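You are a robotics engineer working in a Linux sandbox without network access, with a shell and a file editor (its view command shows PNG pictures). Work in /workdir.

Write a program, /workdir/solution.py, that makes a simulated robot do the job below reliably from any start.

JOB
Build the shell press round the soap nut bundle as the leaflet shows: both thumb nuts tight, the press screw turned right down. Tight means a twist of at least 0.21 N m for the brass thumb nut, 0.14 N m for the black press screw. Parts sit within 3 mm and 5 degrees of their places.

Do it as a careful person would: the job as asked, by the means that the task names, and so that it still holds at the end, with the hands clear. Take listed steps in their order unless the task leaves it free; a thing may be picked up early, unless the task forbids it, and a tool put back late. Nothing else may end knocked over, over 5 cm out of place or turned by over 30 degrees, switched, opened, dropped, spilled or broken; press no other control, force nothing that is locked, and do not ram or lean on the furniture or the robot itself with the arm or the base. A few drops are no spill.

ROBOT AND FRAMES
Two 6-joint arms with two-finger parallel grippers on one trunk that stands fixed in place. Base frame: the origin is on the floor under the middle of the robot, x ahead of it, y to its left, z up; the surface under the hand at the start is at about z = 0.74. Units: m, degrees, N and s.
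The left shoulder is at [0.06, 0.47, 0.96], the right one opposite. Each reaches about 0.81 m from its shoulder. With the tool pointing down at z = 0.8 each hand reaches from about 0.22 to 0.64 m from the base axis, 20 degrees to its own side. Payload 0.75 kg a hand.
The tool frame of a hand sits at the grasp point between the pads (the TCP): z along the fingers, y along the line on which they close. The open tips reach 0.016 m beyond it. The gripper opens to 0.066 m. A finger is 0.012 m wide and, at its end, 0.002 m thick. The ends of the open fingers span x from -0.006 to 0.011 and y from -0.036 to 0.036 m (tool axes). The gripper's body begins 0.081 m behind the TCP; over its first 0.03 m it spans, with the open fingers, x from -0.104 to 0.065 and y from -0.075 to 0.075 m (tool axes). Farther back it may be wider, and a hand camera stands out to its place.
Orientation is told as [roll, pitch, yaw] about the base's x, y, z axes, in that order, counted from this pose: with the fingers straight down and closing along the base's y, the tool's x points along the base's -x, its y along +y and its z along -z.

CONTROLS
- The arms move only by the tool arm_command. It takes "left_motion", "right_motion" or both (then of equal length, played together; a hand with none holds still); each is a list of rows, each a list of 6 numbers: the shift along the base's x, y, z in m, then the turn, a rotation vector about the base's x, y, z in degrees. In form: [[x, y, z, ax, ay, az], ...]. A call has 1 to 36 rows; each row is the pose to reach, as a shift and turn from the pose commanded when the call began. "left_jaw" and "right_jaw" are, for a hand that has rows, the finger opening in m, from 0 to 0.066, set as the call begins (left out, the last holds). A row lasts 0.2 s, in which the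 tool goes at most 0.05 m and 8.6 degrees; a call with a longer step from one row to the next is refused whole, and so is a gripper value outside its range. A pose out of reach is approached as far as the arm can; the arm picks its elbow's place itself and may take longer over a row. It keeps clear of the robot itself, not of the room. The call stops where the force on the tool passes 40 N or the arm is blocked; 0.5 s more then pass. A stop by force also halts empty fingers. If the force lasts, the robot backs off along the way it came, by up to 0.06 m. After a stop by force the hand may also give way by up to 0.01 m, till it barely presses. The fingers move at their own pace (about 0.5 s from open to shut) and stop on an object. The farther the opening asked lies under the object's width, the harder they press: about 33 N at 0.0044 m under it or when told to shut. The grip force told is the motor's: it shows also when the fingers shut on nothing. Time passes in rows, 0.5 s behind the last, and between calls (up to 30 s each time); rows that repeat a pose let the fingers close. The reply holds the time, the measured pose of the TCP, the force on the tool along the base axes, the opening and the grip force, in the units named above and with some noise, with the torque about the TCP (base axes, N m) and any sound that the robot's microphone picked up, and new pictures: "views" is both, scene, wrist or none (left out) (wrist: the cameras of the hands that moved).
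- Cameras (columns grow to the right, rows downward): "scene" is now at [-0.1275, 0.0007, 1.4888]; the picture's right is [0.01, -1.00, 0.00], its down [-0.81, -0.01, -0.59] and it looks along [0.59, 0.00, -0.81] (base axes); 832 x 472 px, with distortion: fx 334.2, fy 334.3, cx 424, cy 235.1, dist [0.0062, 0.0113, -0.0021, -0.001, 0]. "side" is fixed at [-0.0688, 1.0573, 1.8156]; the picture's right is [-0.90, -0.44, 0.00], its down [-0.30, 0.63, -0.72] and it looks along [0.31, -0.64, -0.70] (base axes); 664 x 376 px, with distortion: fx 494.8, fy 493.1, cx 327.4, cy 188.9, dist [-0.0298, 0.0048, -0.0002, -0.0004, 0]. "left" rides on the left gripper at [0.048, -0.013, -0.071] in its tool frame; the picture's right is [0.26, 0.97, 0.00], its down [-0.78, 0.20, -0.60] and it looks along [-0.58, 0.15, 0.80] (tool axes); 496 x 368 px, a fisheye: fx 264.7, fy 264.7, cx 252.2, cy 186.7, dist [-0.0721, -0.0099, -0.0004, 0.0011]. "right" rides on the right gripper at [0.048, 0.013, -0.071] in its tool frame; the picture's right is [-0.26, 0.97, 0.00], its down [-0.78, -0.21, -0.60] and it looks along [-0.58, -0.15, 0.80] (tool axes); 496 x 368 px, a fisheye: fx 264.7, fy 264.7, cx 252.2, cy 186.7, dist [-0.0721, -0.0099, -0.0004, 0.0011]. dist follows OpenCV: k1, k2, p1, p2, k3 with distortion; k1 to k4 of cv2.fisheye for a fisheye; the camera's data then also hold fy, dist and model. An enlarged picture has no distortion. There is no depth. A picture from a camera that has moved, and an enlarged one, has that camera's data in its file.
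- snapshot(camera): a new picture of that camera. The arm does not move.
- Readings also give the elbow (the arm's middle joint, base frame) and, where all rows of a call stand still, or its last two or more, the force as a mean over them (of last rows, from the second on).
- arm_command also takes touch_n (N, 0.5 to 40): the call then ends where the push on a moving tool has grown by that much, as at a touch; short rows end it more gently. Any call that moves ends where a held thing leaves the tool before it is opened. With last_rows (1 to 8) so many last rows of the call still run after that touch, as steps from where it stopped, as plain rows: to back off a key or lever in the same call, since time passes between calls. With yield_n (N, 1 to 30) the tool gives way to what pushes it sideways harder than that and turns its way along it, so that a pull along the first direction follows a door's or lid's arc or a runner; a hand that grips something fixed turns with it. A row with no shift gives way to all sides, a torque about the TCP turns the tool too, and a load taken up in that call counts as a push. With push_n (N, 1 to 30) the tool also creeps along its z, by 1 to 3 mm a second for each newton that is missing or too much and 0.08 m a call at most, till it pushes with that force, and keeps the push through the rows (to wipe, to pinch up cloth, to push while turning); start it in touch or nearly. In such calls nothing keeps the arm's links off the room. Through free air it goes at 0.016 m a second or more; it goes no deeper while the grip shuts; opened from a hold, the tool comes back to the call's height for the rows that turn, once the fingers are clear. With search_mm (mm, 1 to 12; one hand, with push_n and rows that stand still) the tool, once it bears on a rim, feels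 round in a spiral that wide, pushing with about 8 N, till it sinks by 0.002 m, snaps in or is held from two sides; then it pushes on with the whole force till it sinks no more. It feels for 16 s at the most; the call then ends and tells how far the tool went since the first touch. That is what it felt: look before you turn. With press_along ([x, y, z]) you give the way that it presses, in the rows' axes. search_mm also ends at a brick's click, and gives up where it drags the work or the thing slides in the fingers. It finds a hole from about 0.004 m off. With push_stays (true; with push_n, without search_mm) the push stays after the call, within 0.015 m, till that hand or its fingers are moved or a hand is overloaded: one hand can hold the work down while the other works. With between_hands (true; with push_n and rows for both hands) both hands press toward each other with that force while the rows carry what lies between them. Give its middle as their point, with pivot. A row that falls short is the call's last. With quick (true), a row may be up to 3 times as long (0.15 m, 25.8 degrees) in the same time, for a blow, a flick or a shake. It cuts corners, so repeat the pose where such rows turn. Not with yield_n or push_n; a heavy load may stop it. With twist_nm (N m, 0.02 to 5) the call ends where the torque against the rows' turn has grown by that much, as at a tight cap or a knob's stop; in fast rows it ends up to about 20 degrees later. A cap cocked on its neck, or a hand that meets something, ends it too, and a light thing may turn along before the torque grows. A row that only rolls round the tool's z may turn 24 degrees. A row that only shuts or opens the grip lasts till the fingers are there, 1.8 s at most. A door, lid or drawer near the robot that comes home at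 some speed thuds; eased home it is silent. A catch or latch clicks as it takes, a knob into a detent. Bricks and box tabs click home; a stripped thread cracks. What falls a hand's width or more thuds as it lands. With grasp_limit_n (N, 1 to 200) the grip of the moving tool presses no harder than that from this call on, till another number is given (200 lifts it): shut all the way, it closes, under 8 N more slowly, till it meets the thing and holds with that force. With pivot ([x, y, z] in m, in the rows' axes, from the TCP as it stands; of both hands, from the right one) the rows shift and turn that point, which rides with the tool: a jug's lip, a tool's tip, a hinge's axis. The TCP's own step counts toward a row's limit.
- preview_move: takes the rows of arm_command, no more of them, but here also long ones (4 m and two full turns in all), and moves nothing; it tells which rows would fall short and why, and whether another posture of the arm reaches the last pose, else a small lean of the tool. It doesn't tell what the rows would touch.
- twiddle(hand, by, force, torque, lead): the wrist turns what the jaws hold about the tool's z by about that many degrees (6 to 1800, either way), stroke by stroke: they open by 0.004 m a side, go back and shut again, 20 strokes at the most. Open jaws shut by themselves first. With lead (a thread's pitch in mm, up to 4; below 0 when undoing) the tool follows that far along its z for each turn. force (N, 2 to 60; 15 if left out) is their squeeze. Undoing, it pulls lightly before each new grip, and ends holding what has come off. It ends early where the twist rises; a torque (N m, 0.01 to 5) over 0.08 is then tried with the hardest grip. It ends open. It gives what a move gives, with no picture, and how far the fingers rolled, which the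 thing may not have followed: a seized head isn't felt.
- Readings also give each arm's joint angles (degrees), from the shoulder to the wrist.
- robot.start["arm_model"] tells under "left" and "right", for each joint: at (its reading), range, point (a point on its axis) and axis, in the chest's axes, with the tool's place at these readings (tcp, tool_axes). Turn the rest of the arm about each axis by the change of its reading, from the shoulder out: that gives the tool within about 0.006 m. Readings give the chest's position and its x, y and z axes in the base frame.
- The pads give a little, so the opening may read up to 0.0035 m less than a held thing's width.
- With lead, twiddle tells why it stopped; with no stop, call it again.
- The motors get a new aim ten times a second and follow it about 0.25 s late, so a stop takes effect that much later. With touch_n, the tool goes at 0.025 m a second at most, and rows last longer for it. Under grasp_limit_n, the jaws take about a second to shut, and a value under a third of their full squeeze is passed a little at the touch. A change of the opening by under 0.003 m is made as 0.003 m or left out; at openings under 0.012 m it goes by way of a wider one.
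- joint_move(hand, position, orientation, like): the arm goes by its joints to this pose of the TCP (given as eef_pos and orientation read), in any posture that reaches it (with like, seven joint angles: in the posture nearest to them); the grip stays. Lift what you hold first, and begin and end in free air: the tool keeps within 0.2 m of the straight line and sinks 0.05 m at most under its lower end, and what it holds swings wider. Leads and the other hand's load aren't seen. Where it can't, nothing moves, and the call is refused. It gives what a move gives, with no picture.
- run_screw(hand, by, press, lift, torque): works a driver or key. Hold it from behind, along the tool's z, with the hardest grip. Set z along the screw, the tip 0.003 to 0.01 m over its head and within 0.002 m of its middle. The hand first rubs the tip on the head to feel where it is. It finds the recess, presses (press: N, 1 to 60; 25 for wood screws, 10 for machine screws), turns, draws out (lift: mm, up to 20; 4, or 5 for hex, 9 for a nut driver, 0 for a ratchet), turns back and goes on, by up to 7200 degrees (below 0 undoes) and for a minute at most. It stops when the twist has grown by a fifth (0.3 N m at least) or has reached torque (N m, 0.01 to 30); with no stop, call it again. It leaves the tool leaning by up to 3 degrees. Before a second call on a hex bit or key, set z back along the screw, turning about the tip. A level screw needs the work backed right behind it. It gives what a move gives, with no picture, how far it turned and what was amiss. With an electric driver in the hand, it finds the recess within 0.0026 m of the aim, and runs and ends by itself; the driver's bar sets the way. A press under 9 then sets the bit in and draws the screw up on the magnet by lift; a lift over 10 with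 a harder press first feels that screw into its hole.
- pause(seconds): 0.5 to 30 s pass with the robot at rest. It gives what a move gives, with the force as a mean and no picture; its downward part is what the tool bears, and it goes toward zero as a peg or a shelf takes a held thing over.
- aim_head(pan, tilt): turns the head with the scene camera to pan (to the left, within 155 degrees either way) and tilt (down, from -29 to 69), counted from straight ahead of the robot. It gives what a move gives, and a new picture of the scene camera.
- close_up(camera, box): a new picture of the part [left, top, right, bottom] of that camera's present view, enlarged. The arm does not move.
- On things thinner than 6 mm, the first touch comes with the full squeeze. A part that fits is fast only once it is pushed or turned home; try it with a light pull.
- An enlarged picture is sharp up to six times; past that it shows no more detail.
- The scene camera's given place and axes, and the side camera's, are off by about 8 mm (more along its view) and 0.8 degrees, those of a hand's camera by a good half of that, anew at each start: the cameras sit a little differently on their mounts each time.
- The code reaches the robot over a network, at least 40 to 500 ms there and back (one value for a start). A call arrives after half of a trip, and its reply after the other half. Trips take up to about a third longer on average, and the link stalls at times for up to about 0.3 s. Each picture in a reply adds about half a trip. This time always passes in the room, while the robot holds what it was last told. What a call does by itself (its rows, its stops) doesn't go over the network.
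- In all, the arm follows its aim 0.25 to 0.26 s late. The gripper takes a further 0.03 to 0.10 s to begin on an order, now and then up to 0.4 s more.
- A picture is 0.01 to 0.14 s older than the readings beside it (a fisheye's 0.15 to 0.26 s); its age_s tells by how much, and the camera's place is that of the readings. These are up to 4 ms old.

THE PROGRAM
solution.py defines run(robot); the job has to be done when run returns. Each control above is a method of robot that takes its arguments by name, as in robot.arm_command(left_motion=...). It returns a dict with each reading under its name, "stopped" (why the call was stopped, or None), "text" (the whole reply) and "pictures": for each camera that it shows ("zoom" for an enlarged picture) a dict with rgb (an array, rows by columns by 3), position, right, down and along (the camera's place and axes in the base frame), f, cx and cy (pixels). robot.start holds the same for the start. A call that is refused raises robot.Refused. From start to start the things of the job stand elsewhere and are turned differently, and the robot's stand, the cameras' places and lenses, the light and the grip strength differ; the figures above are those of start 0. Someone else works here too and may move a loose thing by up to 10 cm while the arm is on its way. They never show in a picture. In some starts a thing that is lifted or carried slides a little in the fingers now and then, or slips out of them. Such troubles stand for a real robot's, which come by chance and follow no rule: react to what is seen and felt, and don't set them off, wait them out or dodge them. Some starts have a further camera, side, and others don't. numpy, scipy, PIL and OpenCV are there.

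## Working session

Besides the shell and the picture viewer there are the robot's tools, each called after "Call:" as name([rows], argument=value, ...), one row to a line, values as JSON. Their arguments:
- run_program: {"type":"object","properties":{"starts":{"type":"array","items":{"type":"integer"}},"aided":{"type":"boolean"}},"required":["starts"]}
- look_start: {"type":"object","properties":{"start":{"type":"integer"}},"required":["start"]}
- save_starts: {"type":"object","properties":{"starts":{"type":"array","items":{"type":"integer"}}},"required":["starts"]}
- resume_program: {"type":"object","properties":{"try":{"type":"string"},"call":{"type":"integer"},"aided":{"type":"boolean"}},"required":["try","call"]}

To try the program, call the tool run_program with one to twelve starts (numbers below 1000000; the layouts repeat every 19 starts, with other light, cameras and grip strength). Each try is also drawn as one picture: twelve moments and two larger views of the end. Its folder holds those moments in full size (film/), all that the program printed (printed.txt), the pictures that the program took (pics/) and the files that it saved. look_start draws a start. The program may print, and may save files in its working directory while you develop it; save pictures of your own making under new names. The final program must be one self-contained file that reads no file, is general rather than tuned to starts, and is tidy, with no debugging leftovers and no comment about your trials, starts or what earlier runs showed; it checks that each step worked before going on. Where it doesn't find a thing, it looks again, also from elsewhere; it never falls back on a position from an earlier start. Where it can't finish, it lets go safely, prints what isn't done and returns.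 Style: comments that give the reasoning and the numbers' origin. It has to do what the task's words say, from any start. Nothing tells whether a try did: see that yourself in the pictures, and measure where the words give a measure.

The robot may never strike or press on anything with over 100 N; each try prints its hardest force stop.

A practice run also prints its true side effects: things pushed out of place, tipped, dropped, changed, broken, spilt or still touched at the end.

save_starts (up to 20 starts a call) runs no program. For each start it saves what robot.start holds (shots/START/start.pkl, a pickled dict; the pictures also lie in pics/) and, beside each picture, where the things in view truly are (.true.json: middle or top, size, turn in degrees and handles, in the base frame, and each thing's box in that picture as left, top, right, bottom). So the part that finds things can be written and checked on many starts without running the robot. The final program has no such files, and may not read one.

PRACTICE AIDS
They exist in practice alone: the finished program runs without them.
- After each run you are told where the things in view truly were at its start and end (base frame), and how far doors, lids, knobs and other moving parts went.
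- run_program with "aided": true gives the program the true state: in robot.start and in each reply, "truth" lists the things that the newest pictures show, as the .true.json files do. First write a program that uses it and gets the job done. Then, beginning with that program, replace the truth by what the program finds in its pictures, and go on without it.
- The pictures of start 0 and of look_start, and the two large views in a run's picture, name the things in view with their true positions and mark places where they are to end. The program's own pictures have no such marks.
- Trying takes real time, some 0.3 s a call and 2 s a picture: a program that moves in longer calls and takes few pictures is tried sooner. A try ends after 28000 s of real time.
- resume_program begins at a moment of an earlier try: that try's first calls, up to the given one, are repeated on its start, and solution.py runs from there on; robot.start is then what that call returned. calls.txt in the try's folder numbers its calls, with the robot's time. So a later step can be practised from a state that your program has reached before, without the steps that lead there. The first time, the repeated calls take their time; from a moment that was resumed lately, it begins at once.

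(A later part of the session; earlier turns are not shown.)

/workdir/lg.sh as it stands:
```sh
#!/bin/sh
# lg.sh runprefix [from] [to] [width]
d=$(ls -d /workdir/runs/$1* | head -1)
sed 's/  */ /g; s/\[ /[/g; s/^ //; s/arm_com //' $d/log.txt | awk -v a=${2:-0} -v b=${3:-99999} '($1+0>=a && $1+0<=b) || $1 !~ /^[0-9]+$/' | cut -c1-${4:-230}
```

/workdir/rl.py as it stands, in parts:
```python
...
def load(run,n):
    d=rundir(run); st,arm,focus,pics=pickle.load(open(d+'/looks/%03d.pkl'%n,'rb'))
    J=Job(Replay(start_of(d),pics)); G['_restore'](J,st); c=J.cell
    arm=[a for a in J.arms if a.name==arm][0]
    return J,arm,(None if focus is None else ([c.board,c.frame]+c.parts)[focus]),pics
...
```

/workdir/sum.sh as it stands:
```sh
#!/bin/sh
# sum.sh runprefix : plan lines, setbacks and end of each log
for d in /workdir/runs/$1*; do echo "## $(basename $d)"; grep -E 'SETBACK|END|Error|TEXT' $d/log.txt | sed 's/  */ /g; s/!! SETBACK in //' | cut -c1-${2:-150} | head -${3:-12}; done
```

Call:
run_program(starts=[19,20,21,22,23,24,25,26,27,29], aided=true)

```text
start 19: the program ran to its end; ended at 1026 s after 621 calls; force stops 0; side effects: none; picture: runs/030_start19/film.png
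truly, at the start (base frame, m): red press frame middle [0.507, -0.031, 0.823], turned -78.0 degrees; drip cup middle [0.596, 0.12, 0.77], turned -92.0 degrees; black sieve plate middle [0.599, 0.269, 0.756], turned 139.0 degrees; press basket middle [0.506, 0.124, 0.772], turned -92.0 degrees; brown soap nut bundle middle [0.525, 0.282, 0.76], turned 97.0 degrees; wooden ram middle [0.499, 0.196, 0.763], turned 120.0 degrees; red press bridge middle [0.44, -0.285, 0.761], turned 76.0 degrees; brass thumb nut middle [0.544, -0.175, 0.755], turned -169.0 degrees; brass thumb nut middle [0.517, -0.289, 0.755], turned 112.0 degrees; black press screw middle [0.591, -0.23, 0.773], turned -92.0 degrees; teal parts board middle [0.519, -0.027, 0.755], turned -92.0 degrees; shell press leaflet middle [0.796, -0.102, 0.873], turned -92.0 degrees
truly, at the end (base frame, m): red press frame middle [0.258, -0.042, 0.815], turned -92.0 degrees; drip cup middle [0.259, -0.042, 0.778], turned -114.0 degrees; black sieve plate middle [0.259, -0.041, 0.802], turned 97.0 degrees; press basket middle [0.259, -0.041, 0.828], turned -124.0 degrees; brown soap nut bundle middle [0.26, -0.041, 0.819], turned -48.0 degrees; wooden ram middle [0.259, -0.041, 0.849], turned 78.0 degrees; red press bridge middle [0.259, -0.043, 0.876], turned 88.0 degrees; brass thumb nut middle [0.544, -0.175, 0.755], turned -169.0 degrees; brass thumb nut middle [0.516, -0.289, 0.755], turned 112.0 degrees; black press screw middle [0.591, -0.23, 0.773], turned -92.0 degrees; teal t-shirt middle [0.51, 0.543, 0.772], its own corners (two of the hem, then the upper outer ends) [[0.515, 0.464, 0.741], [0.507, 0.536, 0.741], [0.609, 0.593, 0.741], [0.434, 0.488, 0.741]], the middle of its top edge [0.533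, 0.627, 0.745], 20% lying open
The press is not finished: a hand missed its post. Still to fit: nut, nut, screw.
fitted 6 real 1789 s

start 20: the program ran to its end; ended at 1998 s after 1103 calls; force stops 0; side effects: none; picture: runs/030_start20/film.png
truly, at the start (base frame, m): red press frame middle [0.527, 0.073, 0.823], turned 164.0 degrees; drip cup middle [0.644, 0.196, 0.77], turned -79.0 degrees; black sieve plate middle [0.563, 0.323, 0.756], turned -97.0 degrees; press basket middle [0.518, 0.187, 0.772], turned -91.0 degrees; brown soap nut bundle middle [0.502, 0.257, 0.763], turned 74.0 degrees; wooden ram middle [0.434, 0.198, 0.763], turned 96.0 degrees; red press bridge middle [0.413, -0.135, 0.761], turned 75.0 degrees; brass thumb nut middle [0.53, -0.109, 0.755], turned -118.0 degrees; brass thumb nut middle [0.573, -0.24, 0.755], turned 105.0 degrees; black press screw middle [0.609, -0.166, 0.773], turned -91.0 degrees; teal parts board middle [0.534, 0.036, 0.755], turned -91.0 degrees
truly, at the end (base frame, m): red press frame middle [0.328, -0.007, 0.819], turned 97.0 degrees; drip cup middle [0.643, 0.196, 0.77], turned -79.0 degrees; black sieve plate middle [0.562, 0.323, 0.756], turned -97.0 degrees; press basket middle [0.517, 0.186, 0.772], turned -91.0 degrees; brown soap nut bundle middle [0.501, 0.257, 0.763], turned 74.0 degrees; wooden ram middle [0.433, 0.197, 0.763], turned 96.0 degrees; red press bridge middle [0.357, -0.166, 0.753], turned 140.0 degrees; brass thumb nut middle [0.529, -0.109, 0.755], turned -118.0 degrees; brass thumb nut middle [0.572, -0.24, 0.755], turned 105.0 degrees; black press screw middle [0.608, -0.166, 0.773], turned -91.0 degrees; teal t-shirt middle [0.511, 0.593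, 0.772], its own corners (two of the hem, then the upper outer ends) [[0.515, 0.514, 0.741], [0.507, 0.586, 0.741], [0.609, 0.642, 0.741], [0.434, 0.538, 0.741]], the middle of its top edge [0.534, 0.677, 0.745], 20% lying open
The press is not finished: the frame does not come to where the arms can work on it. Still to fit: cup, sieve, basket, bundle, ram, bridge, nut, nut, screw.
fitted 0 real 3243 s

start 21: the program ran to its end; ended at 964 s after 584 calls; force stops 1, the hardest at 42 N; side effects: none; picture: runs/030_start21/film.png
truly, at the start (base frame, m): red press frame middle [0.504, -0.041, 0.823], turned -149.0 degrees; drip cup middle [0.6, 0.12, 0.77], turned -90.0 degrees; black sieve plate middle [0.607, 0.268, 0.756], turned -10.0 degrees; press basket middle [0.519, 0.145, 0.772], turned 18.0 degrees; brown soap nut bundle middle [0.522, 0.267, 0.763], turned 172.0 degrees; wooden ram middle [0.392, 0.136, 0.763], turned -123.0 degrees; red press bridge middle [0.404, -0.196, 0.761], turned 173.0 degrees; brass thumb nut middle [0.525, -0.19, 0.755], turned -90.0 degrees; brass thumb nut middle [0.544, -0.324, 0.755], turned 159.0 degrees; black press screw middle [0.623, -0.22, 0.773], turned -73.0 degrees; teal parts board middle [0.53, -0.03, 0.755], turned -90.0 degrees
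truly, at the end (base frame, m): red press frame middle [0.263, -0.015, 0.815], turned -89.0 degrees; drip cup middle [0.263, -0.016, 0.778], turned -108.0 degrees; black sieve plate middle [0.263, -0.016, 0.802], turned -79.0 degrees; press basket middle [0.263, -0.016, 0.828], turned -12.0 degrees; brown soap nut bundle middle [0.263, -0.016, 0.819], turned 122.0 degrees; wooden ram middle [0.263, -0.016, 0.849], turned -143.0 degrees; red press bridge middle [0.263, -0.016, 0.876], turned -89.0 degrees; brass thumb nut middle [0.523, -0.19, 0.755], turned -90.0 degrees; brass thumb nut middle [0.542, -0.324, 0.755], turned 159.0 degrees; black press screw middle [0.62, -0.219, 0.773], turned -73.0 degrees; teal t-shirt middle [0.511, 0.543, 0.772], its own corners (two of the hem, then the upper outer ends) [[0.515, 0.464, 0.741], [0.507, 0.536, 0.741], [0.609, 0.592, 0.741], [0.434, 0.488, 0.741]], the middle of its top edge [0.534, 0.627, 0.745], 20% lying open
The press is not finished: a hand missed its post. Still to fit: nut, nut, screw.
fitted 6 real 1702 s

start 22: the program ran to its end; ended at 1017 s after 595 calls; force stops 1, the hardest at 62 N; side effects: none; picture: runs/030_start22/film.png
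truly, at the start (base frame, m): red press frame middle [0.499, -0.025, 0.823], turned -171.0 degrees; drip cup middle [0.648, -0.057, 0.77], turned 127.0 degrees; black sieve plate middle [0.552, 0.204, 0.756], turned 50.0 degrees; press basket middle [0.591, 0.105, 0.772], turned 67.0 degrees; brown soap nut bundle middle [0.445, 0.119, 0.763], turned -15.0 degrees; wooden ram middle [0.411, 0.21, 0.763], turned 48.0 degrees; red press bridge middle [0.395, -0.186, 0.755], turned -52.0 degrees; brass thumb nut middle [0.552, -0.168, 0.755], turned 125.0 degrees; brass thumb nut middle [0.508, -0.301, 0.755], turned 38.0 degrees; black press screw middle [0.61, -0.23, 0.773], turned -90.0 degrees; teal parts board middle [0.53, -0.03, 0.755], turned -90.0 degrees
truly, at the end (base frame, m): red press frame middle [0.273, -0.045, 0.815], turned -80.0 degrees; drip cup middle [0.274, -0.045, 0.778], turned 69.0 degrees; black sieve plate middle [0.274, -0.045, 0.802], turned 21.0 degrees; press basket middle [0.275, -0.046, 0.828], turned 56.0 degrees; brown soap nut bundle middle [0.274, -0.045, 0.819], turned -34.0 degrees; wooden ram middle [0.275, -0.046, 0.849], turned 18.0 degrees; red press bridge middle [0.273, -0.046, 0.876], turned 100.0 degrees; brass thumb nut middle [0.55, -0.168, 0.755], turned 125.0 degrees; brass thumb nut middle [0.506, -0.302, 0.755], turned 38.0 degrees; black press screw middle [0.608, -0.23, 0.773], turned -90.0 degrees; teal t-shirt middle [0.511, 0.543, 0.772], its own corners (two of the hem, then the upper outer ends) [[0.515, 0.464, 0.741], [0.507, 0.536, 0.741], [0.609, 0.592, 0.741], [0.434, 0.488, 0.741]], the middle of its top edge [0.534, 0.627, 0.745], 20% lying open
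The press is not finished: a hand missed its post. Still to fit: nut, nut, screw.
fitted 6 real 1765 s

start 23: the program ran to its end; ended at 1593 s after 873 calls; force stops 0; side effects: none; picture: runs/030_start23/film.png
truly, at the start (base frame, m): red press frame middle [0.516, -0.091, 0.823], turned -91.0 degrees; drip cup middle [0.622, -0.085, 0.77], turned -77.0 degrees; black sieve plate middle [0.575, 0.148, 0.756], turned -91.0 degrees; press basket middle [0.497, 0.047, 0.772], turned -58.0 degrees; brown soap nut bundle middle [0.485, 0.15, 0.763], turned -91.0 degrees; wooden ram middle [0.649, 0.197, 0.763], turned 159.0 degrees; red press bridge middle [0.394, -0.305, 0.76], turned -2.0 degrees; brass thumb nut middle [0.506, -0.215, 0.755], turned 63.0 degrees; brass thumb nut middle [0.516, -0.348, 0.755], turned 88.0 degrees; black press screw middle [0.596, -0.242, 0.773], turned -29.0 degrees; teal parts board middle [0.501, -0.091, 0.755], turned -91.0 degrees
truly, at the end (base frame, m): red press frame middle [0.268, -0.029, 0.815], turned -91.0 degrees; drip cup middle [0.268, -0.028, 0.778], turned 73.0 degrees; black sieve plate middle [0.268, -0.029, 0.802], turned -121.0 degrees; press basket middle [0.268, -0.028, 0.828], turned -69.0 degrees; brown soap nut bundle middle [0.267, -0.027, 0.819], turned -111.0 degrees; wooden ram middle [0.268, -0.028, 0.849], turned 122.0 degrees; red press bridge middle [0.267, -0.029, 0.876], turned 89.0 degrees; brass thumb nut middle [0.269, 0.037, 0.888], turned 82.0 degrees; brass thumb nut middle [0.515, -0.348, 0.755], turned 88.0 degrees; black press screw middle [0.596, -0.242, 0.773], turned -29.0 degrees; teal t-shirt middle [0.511, 0.493, 0.772], its own corners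 (two of the hem, then the upper outer ends) [[0.515, 0.414, 0.741], [0.507, 0.486, 0.741], [0.609, 0.542, 0.741], [0.434, 0.438, 0.741]], the middle of its top edge [0.534, 0.577, 0.745], 20% lying open
The press is not finished: the nut does not get tight. Still to fit: nut, nut, screw.
fitted 6 real 3263 s

start 24: the program ran to its end; ended at 2648 s after 1491 calls; force stops 0; side effects: none; picture: runs/030_start24/film.png
truly, at the start (base frame, m): red press frame middle [0.541, 0.016, 0.823], turned -90.0 degrees; drip cup middle [0.645, 0.164, 0.77], turned -5.0 degrees; black sieve plate middle [0.597, 0.255, 0.756], turned -90.0 degrees; press basket middle [0.507, 0.166, 0.772], turned -90.0 degrees; brown soap nut bundle middle [0.517, 0.304, 0.763], turned 98.0 degrees; wooden ram middle [0.679, 0.314, 0.761], turned -123.0 degrees; red press bridge middle [0.374, -0.157, 0.758], turned -173.0 degrees; brass thumb nut middle [0.517, -0.107, 0.755], turned -28.0 degrees; brass thumb nut middle [0.407, -0.225, 0.755], turned -111.0 degrees; black press screw middle [0.59, -0.14, 0.773], turned -119.0 degrees; teal parts board middle [0.526, 0.016, 0.755], turned -90.0 degrees; teal t-shirt middle [0.51, 0.593, 0.772], its own corners (two of the hem, then the upper outer ends) [[0.515, 0.514, 0.741], [0.507, 0.586, 0.741], [0.609, 0.643, 0.741], [0.434, 0.538, 0.741]], the middle of its top edge [0.533, 0.677, 0.745], 20% lying open
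truly, at the end (base frame, m): red press frame middle [0.256, -0.019, 0.815], turned -88.0 degrees; drip cup middle [0.255, -0.019, 0.778], turned 167.0 degrees; black sieve plate middle [0.255, -0.019, 0.802], turned -119.0 degrees; press basket middle [0.255, -0.019, 0.828], turned -118.0 degrees; brown soap nut bundle middle [0.254, -0.018, 0.819], turned 50.0 degrees; wooden ram middle [0.255, -0.019, 0.849], turned 95.0 degrees; red press bridge middle [0.256, -0.019, 0.876], turned -88.0 degrees; brass thumb nut middle [0.254, 0.047, 0.888], turned 7.0 degrees; brass thumb nut middle [0.406, -0.225, 0.755], turned -111.0 degrees; black press screw middle [0.589, -0.14, 0.773], turned -119.0 degrees; teal t-shirt middle [0.51, 0.593, 0.772], its own corners (two of the hem, then the upper outer ends) [[0.515, 0.514, 0.741], [0.507, 0.586, 0.741], [0.609, 0.643, 0.741], [0.434, 0.538, 0.741]], the middle of its top edge [0.533, 0.677, 0.745], 20% lying open
The press is not finished: the nut does not get tight. Still to fit: nut, nut, screw.
fitted 6 real 4587 s

start 25: the program ran to its end; ended at 832 s after 493 calls; force stops 1, the hardest at 42 N; side effects: none; picture: runs/030_start25/film.png
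truly, at the start (base frame, m): red press frame middle [0.539, -0.074, 0.823], turned -89.0 degrees; drip cup middle [0.644, 0.005, 0.77], turned 26.0 degrees; black sieve plate middle [0.589, 0.221, 0.756], turned -67.0 degrees; press basket middle [0.521, 0.073, 0.772], turned 4.0 degrees; brown soap nut bundle middle [0.445, 0.123, 0.763], turned -62.0 degrees; wooden ram middle [0.37, 0.112, 0.761], turned -91.0 degrees; red press bridge middle [0.496, -0.381, 0.754], turned 166.0 degrees; brass thumb nut middle [0.532, -0.223, 0.755], turned -40.0 degrees; brass thumb nut middle [0.542, -0.304, 0.755], turned 34.0 degrees; black press screw middle [0.606, -0.273, 0.773], turned -89.0 degrees; teal parts board middle [0.524, -0.074, 0.755], turned -89.0 degrees
truly, at the end (base frame, m): red press frame middle [0.253, -0.043, 0.815], turned -89.0 degrees; drip cup middle [0.253, -0.043, 0.778], turned 38.0 degrees; black sieve plate middle [0.253, -0.043, 0.802], turned -115.0 degrees; press basket middle [0.253, -0.043, 0.828], turned -15.0 degrees; brown soap nut bundle middle [0.253, -0.044, 0.819], turned -83.0 degrees; wooden ram middle [0.253, -0.043, 0.849], turned -75.0 degrees; red press bridge middle [0.254, -0.043, 0.876], turned -89.0 degrees; brass thumb nut middle [0.532, -0.223, 0.755], turned -40.0 degrees; brass thumb nut middle [0.542, -0.304, 0.755], turned 34.0 degrees; black press screw middle [0.605, -0.273, 0.773], turned -89.0 degrees; teal t-shirt middle [0.511, 0.493, 0.772], its own corners (two of the hem, then the upper outer ends) [[0.515, 0.414, 0.741], [0.507, 0.486, 0.741], [0.609, 0.543, 0.741], [0.434, 0.438, 0.741]], the middle of its top edge [0.533, 0.577, 0.745], 20% lying open
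The press is not finished: a hand missed its post. Still to fit: nut, nut, screw.
fitted 6 real 1510 s

start 26: the program ran to its end; ended at 1924 s after 1163 calls; force stops 0; side effects: none; picture: runs/030_start26/film.png
truly, at the start (base frame, m): red press frame middle [0.511, 0.004, 0.823], turned -25.0 degrees; drip cup middle [0.621, 0.169, 0.77], turned 84.0 degrees; black sieve plate middle [0.629, 0.307, 0.756], turned 168.0 degrees; press basket middle [0.512, 0.236, 0.772], turned 118.0 degrees; brown soap nut bundle middle [0.545, 0.335, 0.759], turned -57.0 degrees; wooden ram middle [0.409, 0.242, 0.763], turned -18.0 degrees; red press bridge middle [0.445, -0.18, 0.765], turned -90.0 degrees; brass thumb nut middle [0.525, -0.14, 0.755], turned -90.0 degrees; brass thumb nut middle [0.549, -0.225, 0.755], turned 115.0 degrees; black press screw middle [0.61, -0.18, 0.773], turned -90.0 degrees; teal parts board middle [0.53, 0.02, 0.755], turned -90.0 degrees
truly, at the end (base frame, m): red press frame middle [0.354, -0.013, 0.819], turned -74.0 degrees; drip cup middle [0.62, 0.169, 0.77], turned 84.0 degrees; black sieve plate middle [0.628, 0.307, 0.756], turned 168.0 degrees; press basket middle [0.511, 0.236, 0.772], turned 118.0 degrees; brown soap nut bundle middle [0.544, 0.335, 0.758], turned -59.0 degrees; wooden ram middle [0.408, 0.242, 0.763], turned -18.0 degrees; red press bridge middle [0.426, -0.185, 0.762], turned -54.0 degrees; brass thumb nut middle [0.523, -0.14, 0.755], turned -90.0 degrees; brass thumb nut middle [0.547, -0.225, 0.755], turned 115.0 degrees; black press screw middle [0.608, -0.18, 0.773], turned -90.0 degrees; teal t-shirt middle [0.511, 0.593, 0.772], its own corners (two of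 the hem, then the upper outer ends) [[0.515, 0.514, 0.741], [0.507, 0.586, 0.741], [0.609, 0.642, 0.741], [0.434, 0.538, 0.741]], the middle of its top edge [0.534, 0.677, 0.745], 20% lying open
The press is not finished: the frame does not come to where the arms can work on it. Still to fit: cup, sieve, basket, bundle, ram, bridge, nut, nut, screw.
fitted 0 real 3057 s

start 27: the program ran to its end; ended at 2571 s after 1442 calls; force stops 1, the hardest at 49 N; side effects: none; picture: runs/030_start27/film.png
truly, at the start (base frame, m): red press frame middle [0.581, 0.017, 0.823], turned 8.0 degrees; drip cup middle [0.625, 0.143, 0.77], turned -89.0 degrees; black sieve plate middle [0.407, 0.184, 0.756], turned -121.0 degrees; press basket middle [0.507, 0.141, 0.772], turned -88.0 degrees; brown soap nut bundle middle [0.563, 0.229, 0.763], turned 58.0 degrees; wooden ram middle [0.681, 0.28, 0.76], turned -86.0 degrees; red press bridge middle [0.414, -0.175, 0.761], turned -55.0 degrees; brass thumb nut middle [0.512, -0.158, 0.755], turned 102.0 degrees; brass thumb nut middle [0.475, -0.305, 0.755], turned 65.0 degrees; black press screw middle [0.617, -0.206, 0.773], turned -88.0 degrees; teal parts board middle [0.532, -0.008, 0.755], turned -88.0 degrees
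truly, at the end (base frame, m): red press frame middle [0.269, -0.024, 0.815], turned 85.0 degrees; drip cup middle [0.269, -0.024, 0.778], turned -94.0 degrees; black sieve plate middle [0.269, -0.024, 0.802], turned -156.0 degrees; press basket middle [0.269, -0.024, 0.828], turned -124.0 degrees; brown soap nut bundle middle [0.269, -0.023, 0.819], turned 33.0 degrees; wooden ram middle [0.269, -0.024, 0.849], turned -140.0 degrees; red press bridge middle [0.269, -0.024, 0.876], turned 85.0 degrees; brass thumb nut middle [0.274, 0.042, 0.888], turned 124.0 degrees; brass thumb nut middle [0.474, -0.306, 0.755], turned 66.0 degrees; black press screw middle [0.616, -0.206, 0.773], turned -88.0 degrees; teal t-shirt middle [0.511, 0.543, 0.772], its own corners (two of the hem, then the upper outer ends) [[0.515, 0.464, 0.741], [0.507, 0.536, 0.741], [0.609, 0.592, 0.741], [0.434, 0.488, 0.741]], the middle of its top edge [0.534, 0.627, 0.745], 20% lying open
The press is not finished: the nut does not get tight. Still to fit: nut, nut, screw.
fitted 6 real 4468 s

start 29: the program ran to its end; ended at 2302 s after 1251 calls; force stops 0; side effects: none; picture: runs/030_start29/film.png
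truly, at the start (base frame, m): red press frame middle [0.574, -0.113, 0.823], turned -20.0 degrees; drip cup middle [0.607, 0.089, 0.77], turned -51.0 degrees; black sieve plate middle [0.616, 0.188, 0.756], turned -80.0 degrees; press basket middle [0.503, 0.074, 0.772], turned -89.0 degrees; brown soap nut bundle middle [0.384, 0.159, 0.763], turned -97.0 degrees; wooden ram middle [0.43, 0.069, 0.763], turned -48.0 degrees; red press bridge middle [0.388, -0.231, 0.755], turned 72.0 degrees; brass thumb nut middle [0.535, -0.232, 0.755], turned -160.0 degrees; brass thumb nut middle [0.589, -0.332, 0.755], turned -171.0 degrees; black press screw middle [0.607, -0.275, 0.773], turned -89.0 degrees; teal parts board middle [0.525, -0.076, 0.755], turned -89.0 degrees
truly, at the end (base frame, m): red press frame middle [0.265, -0.023, 0.815], turned -87.0 degrees; drip cup middle [0.266, -0.023, 0.778], turned -59.0 degrees; black sieve plate middle [0.266, -0.023, 0.802], turned -47.0 degrees; press basket middle [0.499, 0.079, 0.772], turned -92.0 degrees; brown soap nut bundle middle [0.38, 0.162, 0.763], turned -97.0 degrees; wooden ram middle [0.425, 0.071, 0.763], turned -48.0 degrees; red press bridge middle [0.343, -0.238, 0.751], turned 110.0 degrees; brass thumb nut middle [0.529, -0.229, 0.755], turned -160.0 degrees; brass thumb nut middle [0.583, -0.33, 0.755], turned -171.0 degrees; black press screw middle [0.602, -0.273, 0.773], turned -89.0 degrees; teal t-shirt middle [0.511, 0.493, 0.772], its own corners (two of the hem, then the upper outer ends) [[0.515, 0.414, 0.741], [0.507, 0.486, 0.741], [0.609, 0.543, 0.741], [0.434, 0.438, 0.741]], the middle of its top edge [0.533, 0.577, 0.745], 20% lying open
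The press is not finished: the frame does not come to where the arms can work on it. Still to fit: basket, bundle, ram, bridge, nut, nut, screw.
fitted 2 real 3347 s
```

```bash
cd /workdir; ./sum.sh 030 130 5
```

```text
## 030_start19
148 248 TEXT {'right_jaw': 0.04} right hand out of reach, approached as far as the arm can: row 16 (row 16: the arm can't take tha
148 248 send : a move ended early: right hand out of reach, approached as far as the arm can
380 629 TEXT {'left_jaw': 0.04} left hand out of reach, approached as far as the arm can: row 20 (row 20: the arm would meet the o
380 629 send : a move ended early: left hand out of reach, approached as far as the arm can
383 634 call : the robot refused joint_move: it found no way there; nothing moved
## 030_start20
 87 180 send : a move ended early: stopped in row 6 (right hand): the held thing left the tool; the commanded pose is now the meas
1103 1994 END fitted 0 real 3243 s cpu 432
## 030_start21
310 510 TEXT {} stops so far: 1, the hardest at 42 N
310 510 send : a move ended early: stopped in row 5 (left hand): the force on the tool passed its limit at 42 N (the readings are 
311 511 TEXT {} stops so far: 1, the hardest at 42 N
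312 513 TEXT {'grasp_limit_n': 200, 'left_jaw': 0.0562} stops so far: 1, the hardest at 42 N
313 515 TEXT {} stops so far: 1, the hardest at 42 N
## 030_start22
303 518 send : a move ended early: stopped in row 7 (right hand): the held thing left the tool; the commanded pose is now the meas
337 579 TEXT {'left_jaw': 0.04} stops so far: 1, the hardest at 62 N
337 579 send : a move ended early: stopped in row 20 (left hand): the force on the tool passed its limit at 62 N (the readings are
338 580 TEXT {} stops so far: 1, the hardest at 62 N
339 582 TEXT {'grasp_limit_n': 200, 'left_jaw': 0.0555} stops so far: 1, the hardest at 62 N
## 030_start23
 91 174 TEXT {'left_jaw': 0.04} left hand out of reach, approached as far as the arm can: row 20 (row 20: the arm would meet the o
 91 174 send : a move ended early: left hand out of reach, approached as far as the arm can
358 622 TEXT {} left hand out of reach, approached as far as the arm can: row 1 (row 1: the arm can't take that pose from this pos
358 622 send : a move ended early: left hand out of reach, approached as far as the arm can
394 691 look : the ram is not where it was
## 030_start24
 34 64 send : a move ended early: stopped in row 5 (right hand): the held thing left the tool; the commanded pose is now the measu
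 65 118 send : a move ended early: stopped in row 5 (right hand): the held thing left the tool; the commanded pose is now the meas
899 1566 TEXT {} left hand out of reach, approached as far as the arm can: row 5 (row 5: the arm can't take that pose from this po
899 1566 send : a move ended early: left hand out of reach, approached as far as the arm can
1019 1777 TEXT {} heard: thud
## 030_start25
223 371 TEXT {} stops so far: 1, the hardest at 42 N
223 371 send : a move ended early: stopped in row 2 (left hand): the force on the tool passed its limit at 42 N (the readings are 
224 372 TEXT {} stops so far: 1, the hardest at 42 N
225 373 TEXT {'grasp_limit_n': 200, 'left_jaw': 0.0557} stops so far: 1, the hardest at 42 N
226 376 TEXT {} stops so far: 1, the hardest at 42 N
## 030_start26
1163 1921 END fitted 0 real 3057 s cpu 420
## 030_start27
 90 171 send : a move ended early: stopped in row 2 (right hand): the held thing left the tool; the commanded pose is now the meas
122 226 send : a move ended early: stopped in row 5 (right hand): the held thing left the tool; the commanded pose is now the meas
461 836 TEXT {'left_jaw': 0.04} left hand out of reach, approached as far as the arm can: row 16 (row 16: the arm can't take that 
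461 836 send : a move ended early: left hand out of reach, approached as far as the arm can
471 854 TEXT {'left_jaw': 0.04} left hand out of reach, approached as far as the arm can: row 15 (row 15: the arm can't take that 
## 030_start29
 62 122 send : a move ended early: stopped in row 6 (right hand): the held thing left the tool; the commanded pose is now the meas
109 220 look : the cup is not where it was
234 454 send : a move ended early: stopped in row 4 (left hand): the held thing left the tool; the commanded pose is now the measu
368 700 fit : the frame does not come to where the arms can work on it
494 933 fit : the frame does not come to where the arms can work on it
```

```bash
cd /workdir && n=$(grep -m1 '== tighten' runs/030_start23/log.txt | awk '{print $1}'); ./lg.sh 030_start23 $((n-8)) $((n+24)) 150 | grep -v settled | sed 's/LOOK \(.\) d\[[^]]*\] /LOOK /'; for s in 24 27; do echo; grep ' tw' runs/030_start$s/log.txt | sed 's/  */ /g; s/arm_com //' | cut -c1-110 | head -14; done
```

```text
523 927 l [262.7 25.3 906.8] o27.3 F[2 -3 0] w[-2 71 160] 
524 937 l [263.2 25.2 906.7] o27.3 F[0 1 0] w[-2 71 -160] tw0.03 g14 
525 938 l [263.3 25.2 906.7] o27.3 F[1 -2 2] w[-2 71 -160] 
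526 942 l [262.3 25.7 905.5] o43.2 F[-1 1 -2] w[-2 71 159] 
528 942 LOOK sup 0.80/327 | nut sup 0.96/93 d[-0. -0.3 -1. -0.3 -0.4 -0. ] [262.5 24. 884. ] t1.7 seat[-0.4 0.5 1. ] 
529 945 l [262.3 25.4 905.6] o27.3 F[1 -2 0] w[-2 71 160] 
530 955 l [265.2 25.6 906.3] o27.3 F[0 1 0] w[-2 71 -116] tw-0.11 g14 stopped in row 32 (left hand): the torque grew by the amount asked; the com
531 956 l [265.2 25.6 906.3] o27.0 F[-1 1 0] w[-2 71 -116] 
531 956 == tighten left nut
532 957 l [265.4 26.2 906.4] o43.2 F[1 1 0] w[-3 71 -100] 
534 957 LOOK sup 0.75/640 | nut sup 0.89/93 d[1.3 0.1 -0. -1.1 -1.2 0.1] [263.8 24.1 884. ] t0.3 seat[0.2 -0.2 0.8] 
535 960 l [262.4 25.2 903. ] o43.2 F[-2 6 1] w[-3 72 -98] 
536 962 l [262. 23.7 905.3] o43.2 F[1 0 2] w[-3 73 -99] 
537 963 l [262. 23.8 905. ] o27.0 F[-1 4 3] w[-3 73 -99] 
538 972 l [265.6 23.2 904.4] o26.7 F[4 -4 4] w[-2 72 -130] tw0.13 g24 
539 973 l [265.7 23.1 904.5] o26.7 F[0 2 -3] w[-2 72 -130] 
540 975 l [267. 23.9 904.7] o43.5 F[-2 4 -1] w[-2 72 -100] 
542 975 LOOK sup 0.76/607 | nut sup 0.94/93 d[-0.5 -0.7 -1.4 0.1 1.3 0. ] [263.3 23.3 882.6] t1.4 seat[-0.1 0.5 -0.6] t
543 977 l [264. 22.3 904.2] o43.5 F[2 -4 -1] w[-3 72 -99] 
544 979 l [262.6 23.6 903.1] o43.5 F[0 0 2] w[-3 72 -99] 
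545 980 l [262.6 23.1 903.1] o27.0 F[0 2 2] w[-3 72 -99] 
546 988 l [261.5 23.8 902.2] o27.0 F[-2 2 2] w[-2 72 -130] tw0.19 g24 
547 989 l [261.5 23.9 902.2] o27.0 F[1 -3 2] w[-2 72 -130] 
548 991 l [262.6 24. 901.6] o44.1 F[2 -3 1] w[-2 72 -100] 
550 991 LOOK sup 0.79/621 | nut sup 0.95/93 d[-0. -0.5 -0.4 -0.8 -0.6 0.1] [263.2 22.8 882.3] t1.3 seat[-0.4 0.6 -1.1] 
551 994 l [262.3 23.3 901.6] o27.0 F[2 -1 0] w[-2 72 -100] 
552 1002 l [265. 23.5 901.8] o26.7 F[3 -4 -1] w[-2 72 -130] tw0.30 g23 
553 1003 l [265.4 23.2 901.8] o26.7 F[2 -4 0] w[-1 72 -131] 
553 1003 !! SETBACK in tighten : the nut does not get tight
553 1003 == recover
554 1004 l [265.4 23.2 901.8] o26.7 F[3 -5 1] w[-1 72 -131] 
555 1006 l [265.8 23. 901.9] o42.9 F[-1 1 -1] w[-1 72 -131] 

1116 1940 l [260.1 40.3 907.6] o27.2 F[ 2 -1 4] w[ 0 73 -160] tw-0.01 g15 
1124 1958 l [260.3 40.8 908.6] o27.0 F[ 0 -1 3] w[ 0 72 -160] tw0.00 g15 
1130 1971 l [260.7 40.6 908.4] o27.0 F[-1 1 -1] w[ 0 72 -159] tw0.07 g15 
1136 1986 l [261.1 40.5 907.9] o27.2 F[ 0 -2 0] w[ 0 72 -159] tw0.02 g15 
1142 2000 l [261.2 40.6 907.8] o26.9 F[0 0 0] w[ 0 72 -160] tw0.07 g15 
1148 2013 l [261. 40.8 907.5] o27.2 F[ 2 -2 0] w[ 0 72 -160] tw0.03 g15 
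1155 2031 l [261. 41.2 903.8] o27.0 F[ 0 0 -2] w[ 0 72 -97] tw-0.02 g16 stopped in row 31 (left hand): the tor
1161 2045 l [265.1 40.1 903.5] o26.6 F[ 2 -1 0] w[ 0 71 -126] tw0.26 g26 
1168 2060 l [265.6 39.6 902.7] o26.2 F[ 6 -6 0] w[ 0 72 -129] tw0.08 g25 
1175 2075 l [264.7 40.4 902.4] o26.6 F[ 5 -8 -2] w[ 0 71 -129] tw0.19 g26 
1194 2108 l [260.9 41.8 898.8] o27.4 F[1 1 0] w[ 0 71 153] tw-0.10 g16 stopped in row 3 (left hand): the torqu
1202 2125 l [262. 42.2 901.1] o27.0 F[0 1 0] w[ 1 72 123] tw0.25 g26 
1208 2138 l [266.2 43.8 902.3] o27.0 F[1 0 1] w[ 2 73 92] tw0.31 g26 
1215 2153 l [263.1 41.3 905.1] o27.0 F[ 1 -2 -1] w[ 1 73 63] tw0.22 g26 

1112 1946 l [261.6 41.9 908.2] o27.1 F[ 1 -1 2] w[ 1 70 -160] tw0.02 g13 
1118 1960 l [260.9 42.3 909.5] o27.3 F[ 2 -2 0] w[ 1 70 -159] tw0.01 g13 
1124 1975 l [260.9 42. 909.9] o27.3 F[0 1 0] w[ 1 70 -159] tw0.07 g13 
1131 1989 l [261. 42.3 907.9] o27.1 F[-2 4 1] w[ 1 70 -160] tw0.04 g13 
1137 2003 l [261.7 41.7 907.5] o27.3 F[ 1 -2 1] w[ 1 70 -160] tw0.04 g13 
1144 2019 l [261.4 42.4 904.2] o27.1 F[0 0 2] w[ 1 69 -160] tw0.06 g13 
1150 2037 l [262. 40.9 904.3] o27.3 F[-1 2 0] w[ 1 69 -106] tw-0.05 g14 stopped in row 31 (left hand): the tor
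1156 2052 l [266.3 42. 904. ] o25.8 F[ 5 -7 -1] w[ 1 68 -130] tw0.19 g20 
1163 2067 l [266.8 42.5 900.2] o26.0 F[ 4 -4 0] w[ 1 69 -129] tw0.23 g22 
1171 2082 l [259.8 43.8 899.9] o26.7 F[ 2 -3 2] w[ 1 69 -130] tw0.16 g22 
1221 2171 l [265.9 42.3 899.9] o27.3 F[-1 1 0] w[ 1 70 154] tw-0.08 g14 stopped in row 3 (left hand): the torq
1227 2183 l [266.2 39.2 900.4] o26.9 F[-1 0 0] w[ 2 69 124] tw0.26 g22 
1235 2199 l [271.3 44. 900.7] o27.1 F[ 2 -2 0] w[ 2 70 94] tw0.21 g22 
1242 2212 l [267.2 42. 903.9] o27.1 F[ 1 -4 -6] w[ 2 71 64] tw0.22 g22 
```

```bash
cd /workdir && for s in 23 24 27; do echo "start $s"; awk '/== fit nut/{f=1} f' runs/030_start$s/log.txt | sed 's/  */ /g' | awk '/== tighten/{printf "|T "} /== screw_on/{printf "|S "} /== insert/{printf "|I "} /LOOK.*TRUE/{printf "%s ", $(NF-1)} / tw/{for(i=1;i<=NF;i++) if($i ~ /^tw/) printf "(%s) ", $i}' | cut -c1-900; echo; done; grep -c . runs/030_start23/log.txt; python3 - <<'EOF'
import pickle
for s in (19,20,21,22,23,24,25,26,27,29):
    st=pickle.load(open(f'/workdir/runs/030_start{s}/start.pkl','rb'))
    print(s,[k for k in st if 'grip' in k], st['left_grip_force'], st['right_grip_force'])
    break
EOF
```

```text
start 23
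y63 y63 |I y101 y100 y97 |S y97 (tw0.02) y140 (tw0.03) y-178 (tw0.01) y-134 (tw0.05) y-95 (tw0.02) y-51 (tw0.03) y-10 (tw-0.11) |T y96 (tw0.13) y91 (tw0.19) y91 (tw0.30) |S y90 (tw-0.08) |T y90 (tw0.20) y89 (tw0.14) y89 (tw0.18) |S y88 (tw-0.08) |T y88 (tw0.17) y88 (tw0.16) y87 (tw0.16) |S y87 (tw-0.11) |T y87 (tw0.21) y87 (tw0.27) y87 (tw0.19) |S y86 (tw-0.11) |T y86 (tw0.22) y86 (tw0.20) y86 (tw0.14) |S y86 (tw-0.09) |T y86 (tw0.21) y85 (tw0.27) y85 (tw0.26) |S y85 (tw-0.09) |T y85 (tw0.19) y84 (tw0.16) y84 (tw0.18) |S y84 (tw-0.06) |T y84 (tw0.26) y84 (tw0.21) y83 (tw0.21) |S y83 (tw-0.09) |T y83 (tw0.15) y83 (tw0.13) y83 (tw0.13) 

start 24
y-28 y-28 |I y23 y23 y22 |S y22 (tw-0.01) y63 (tw0.00) y105 (tw0.07) y146 (tw0.02) y-171 (tw0.07) y-129 (tw0.03) y-89 (tw-0.02) |T y27 (tw0.26) y15 (tw0.08) y14 (tw0.19) |S y14 (tw-0.10) |T y14 (tw0.25) y13 (tw0.31) y13 (tw0.22) |S y12 (tw-0.11) |T y12 (tw0.23) y12 (tw0.29) y11 (tw0.22) |S y11 (tw-0.15) |T y11 (tw0.22) y10 (tw0.02) y10 (tw0.18) |S y10 (tw-0.13) |T y10 (tw0.21) y9 (tw0.24) y9 (tw0.18) |S y9 (tw-0.09) |T y9 (tw0.18) y8 (tw0.18) y8 (tw0.14) |S y8 (tw-0.08) |T y8 (tw0.25) y8 (tw-0.03) y7 (tw0.22) |S y7 (tw-0.10) |T y7 (tw0.19) y7 (tw0.25) y7 (tw0.18) |S y7 (tw-0.09) |T y7 (tw0.21) y6 (tw0.20) y6 (tw0.04) 

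start 27
y102 y102 |I y139 y138 y140 |S y140 (tw0.02) y-170 (tw0.01) y-129 (tw0.07) y-85 (tw0.04) y-44 (tw0.04) y-2 (tw0.06) y39 (tw-0.05) |T y138 (tw0.19) y133 (tw0.23) y133 (tw0.16) y87 y87 y87 y87 |S y130 (tw-0.08) |T y131 (tw0.26) y130 (tw0.21) y129 (tw0.22) |S y129 (tw-0.09) |T y129 (tw0.21) y129 (tw0.22) y128 (tw0.17) |S y128 (tw-0.04) |T y128 (tw0.15) y127 (tw0.21) y127 (tw0.20) |S y126 (tw-0.07) |T y126 (tw0.21) y126 (tw0.28) y125 (tw0.25) |S y125 (tw-0.04) |T y125 (tw0.17) y125 (tw0.25) y124 (tw0.22) |S y124 (tw-0.04) |T y124 (tw0.19) y124 (tw0.17) y124 (tw0.22) 

918
19 ['left_grip_force', 'right_grip_force'] 0.0 0.1
```

```bash
cd /workdir && ls && wc -l src/*.py
```

```text
__pycache__
build.sh
dev.sh
devlib.py
exp
lg.sh
mont.py
pics
rl.py
runs
shots
solution.py
src
start0
sum.sh
tmp
   211 src/arm.py
   270 src/cell.py
   130 src/eyes.py
   242 src/find.py
   211 src/fit.py
   337 src/geom.py
   377 src/job.py
   136 src/kin.py
   103 src/parts.py
  2017 total
```

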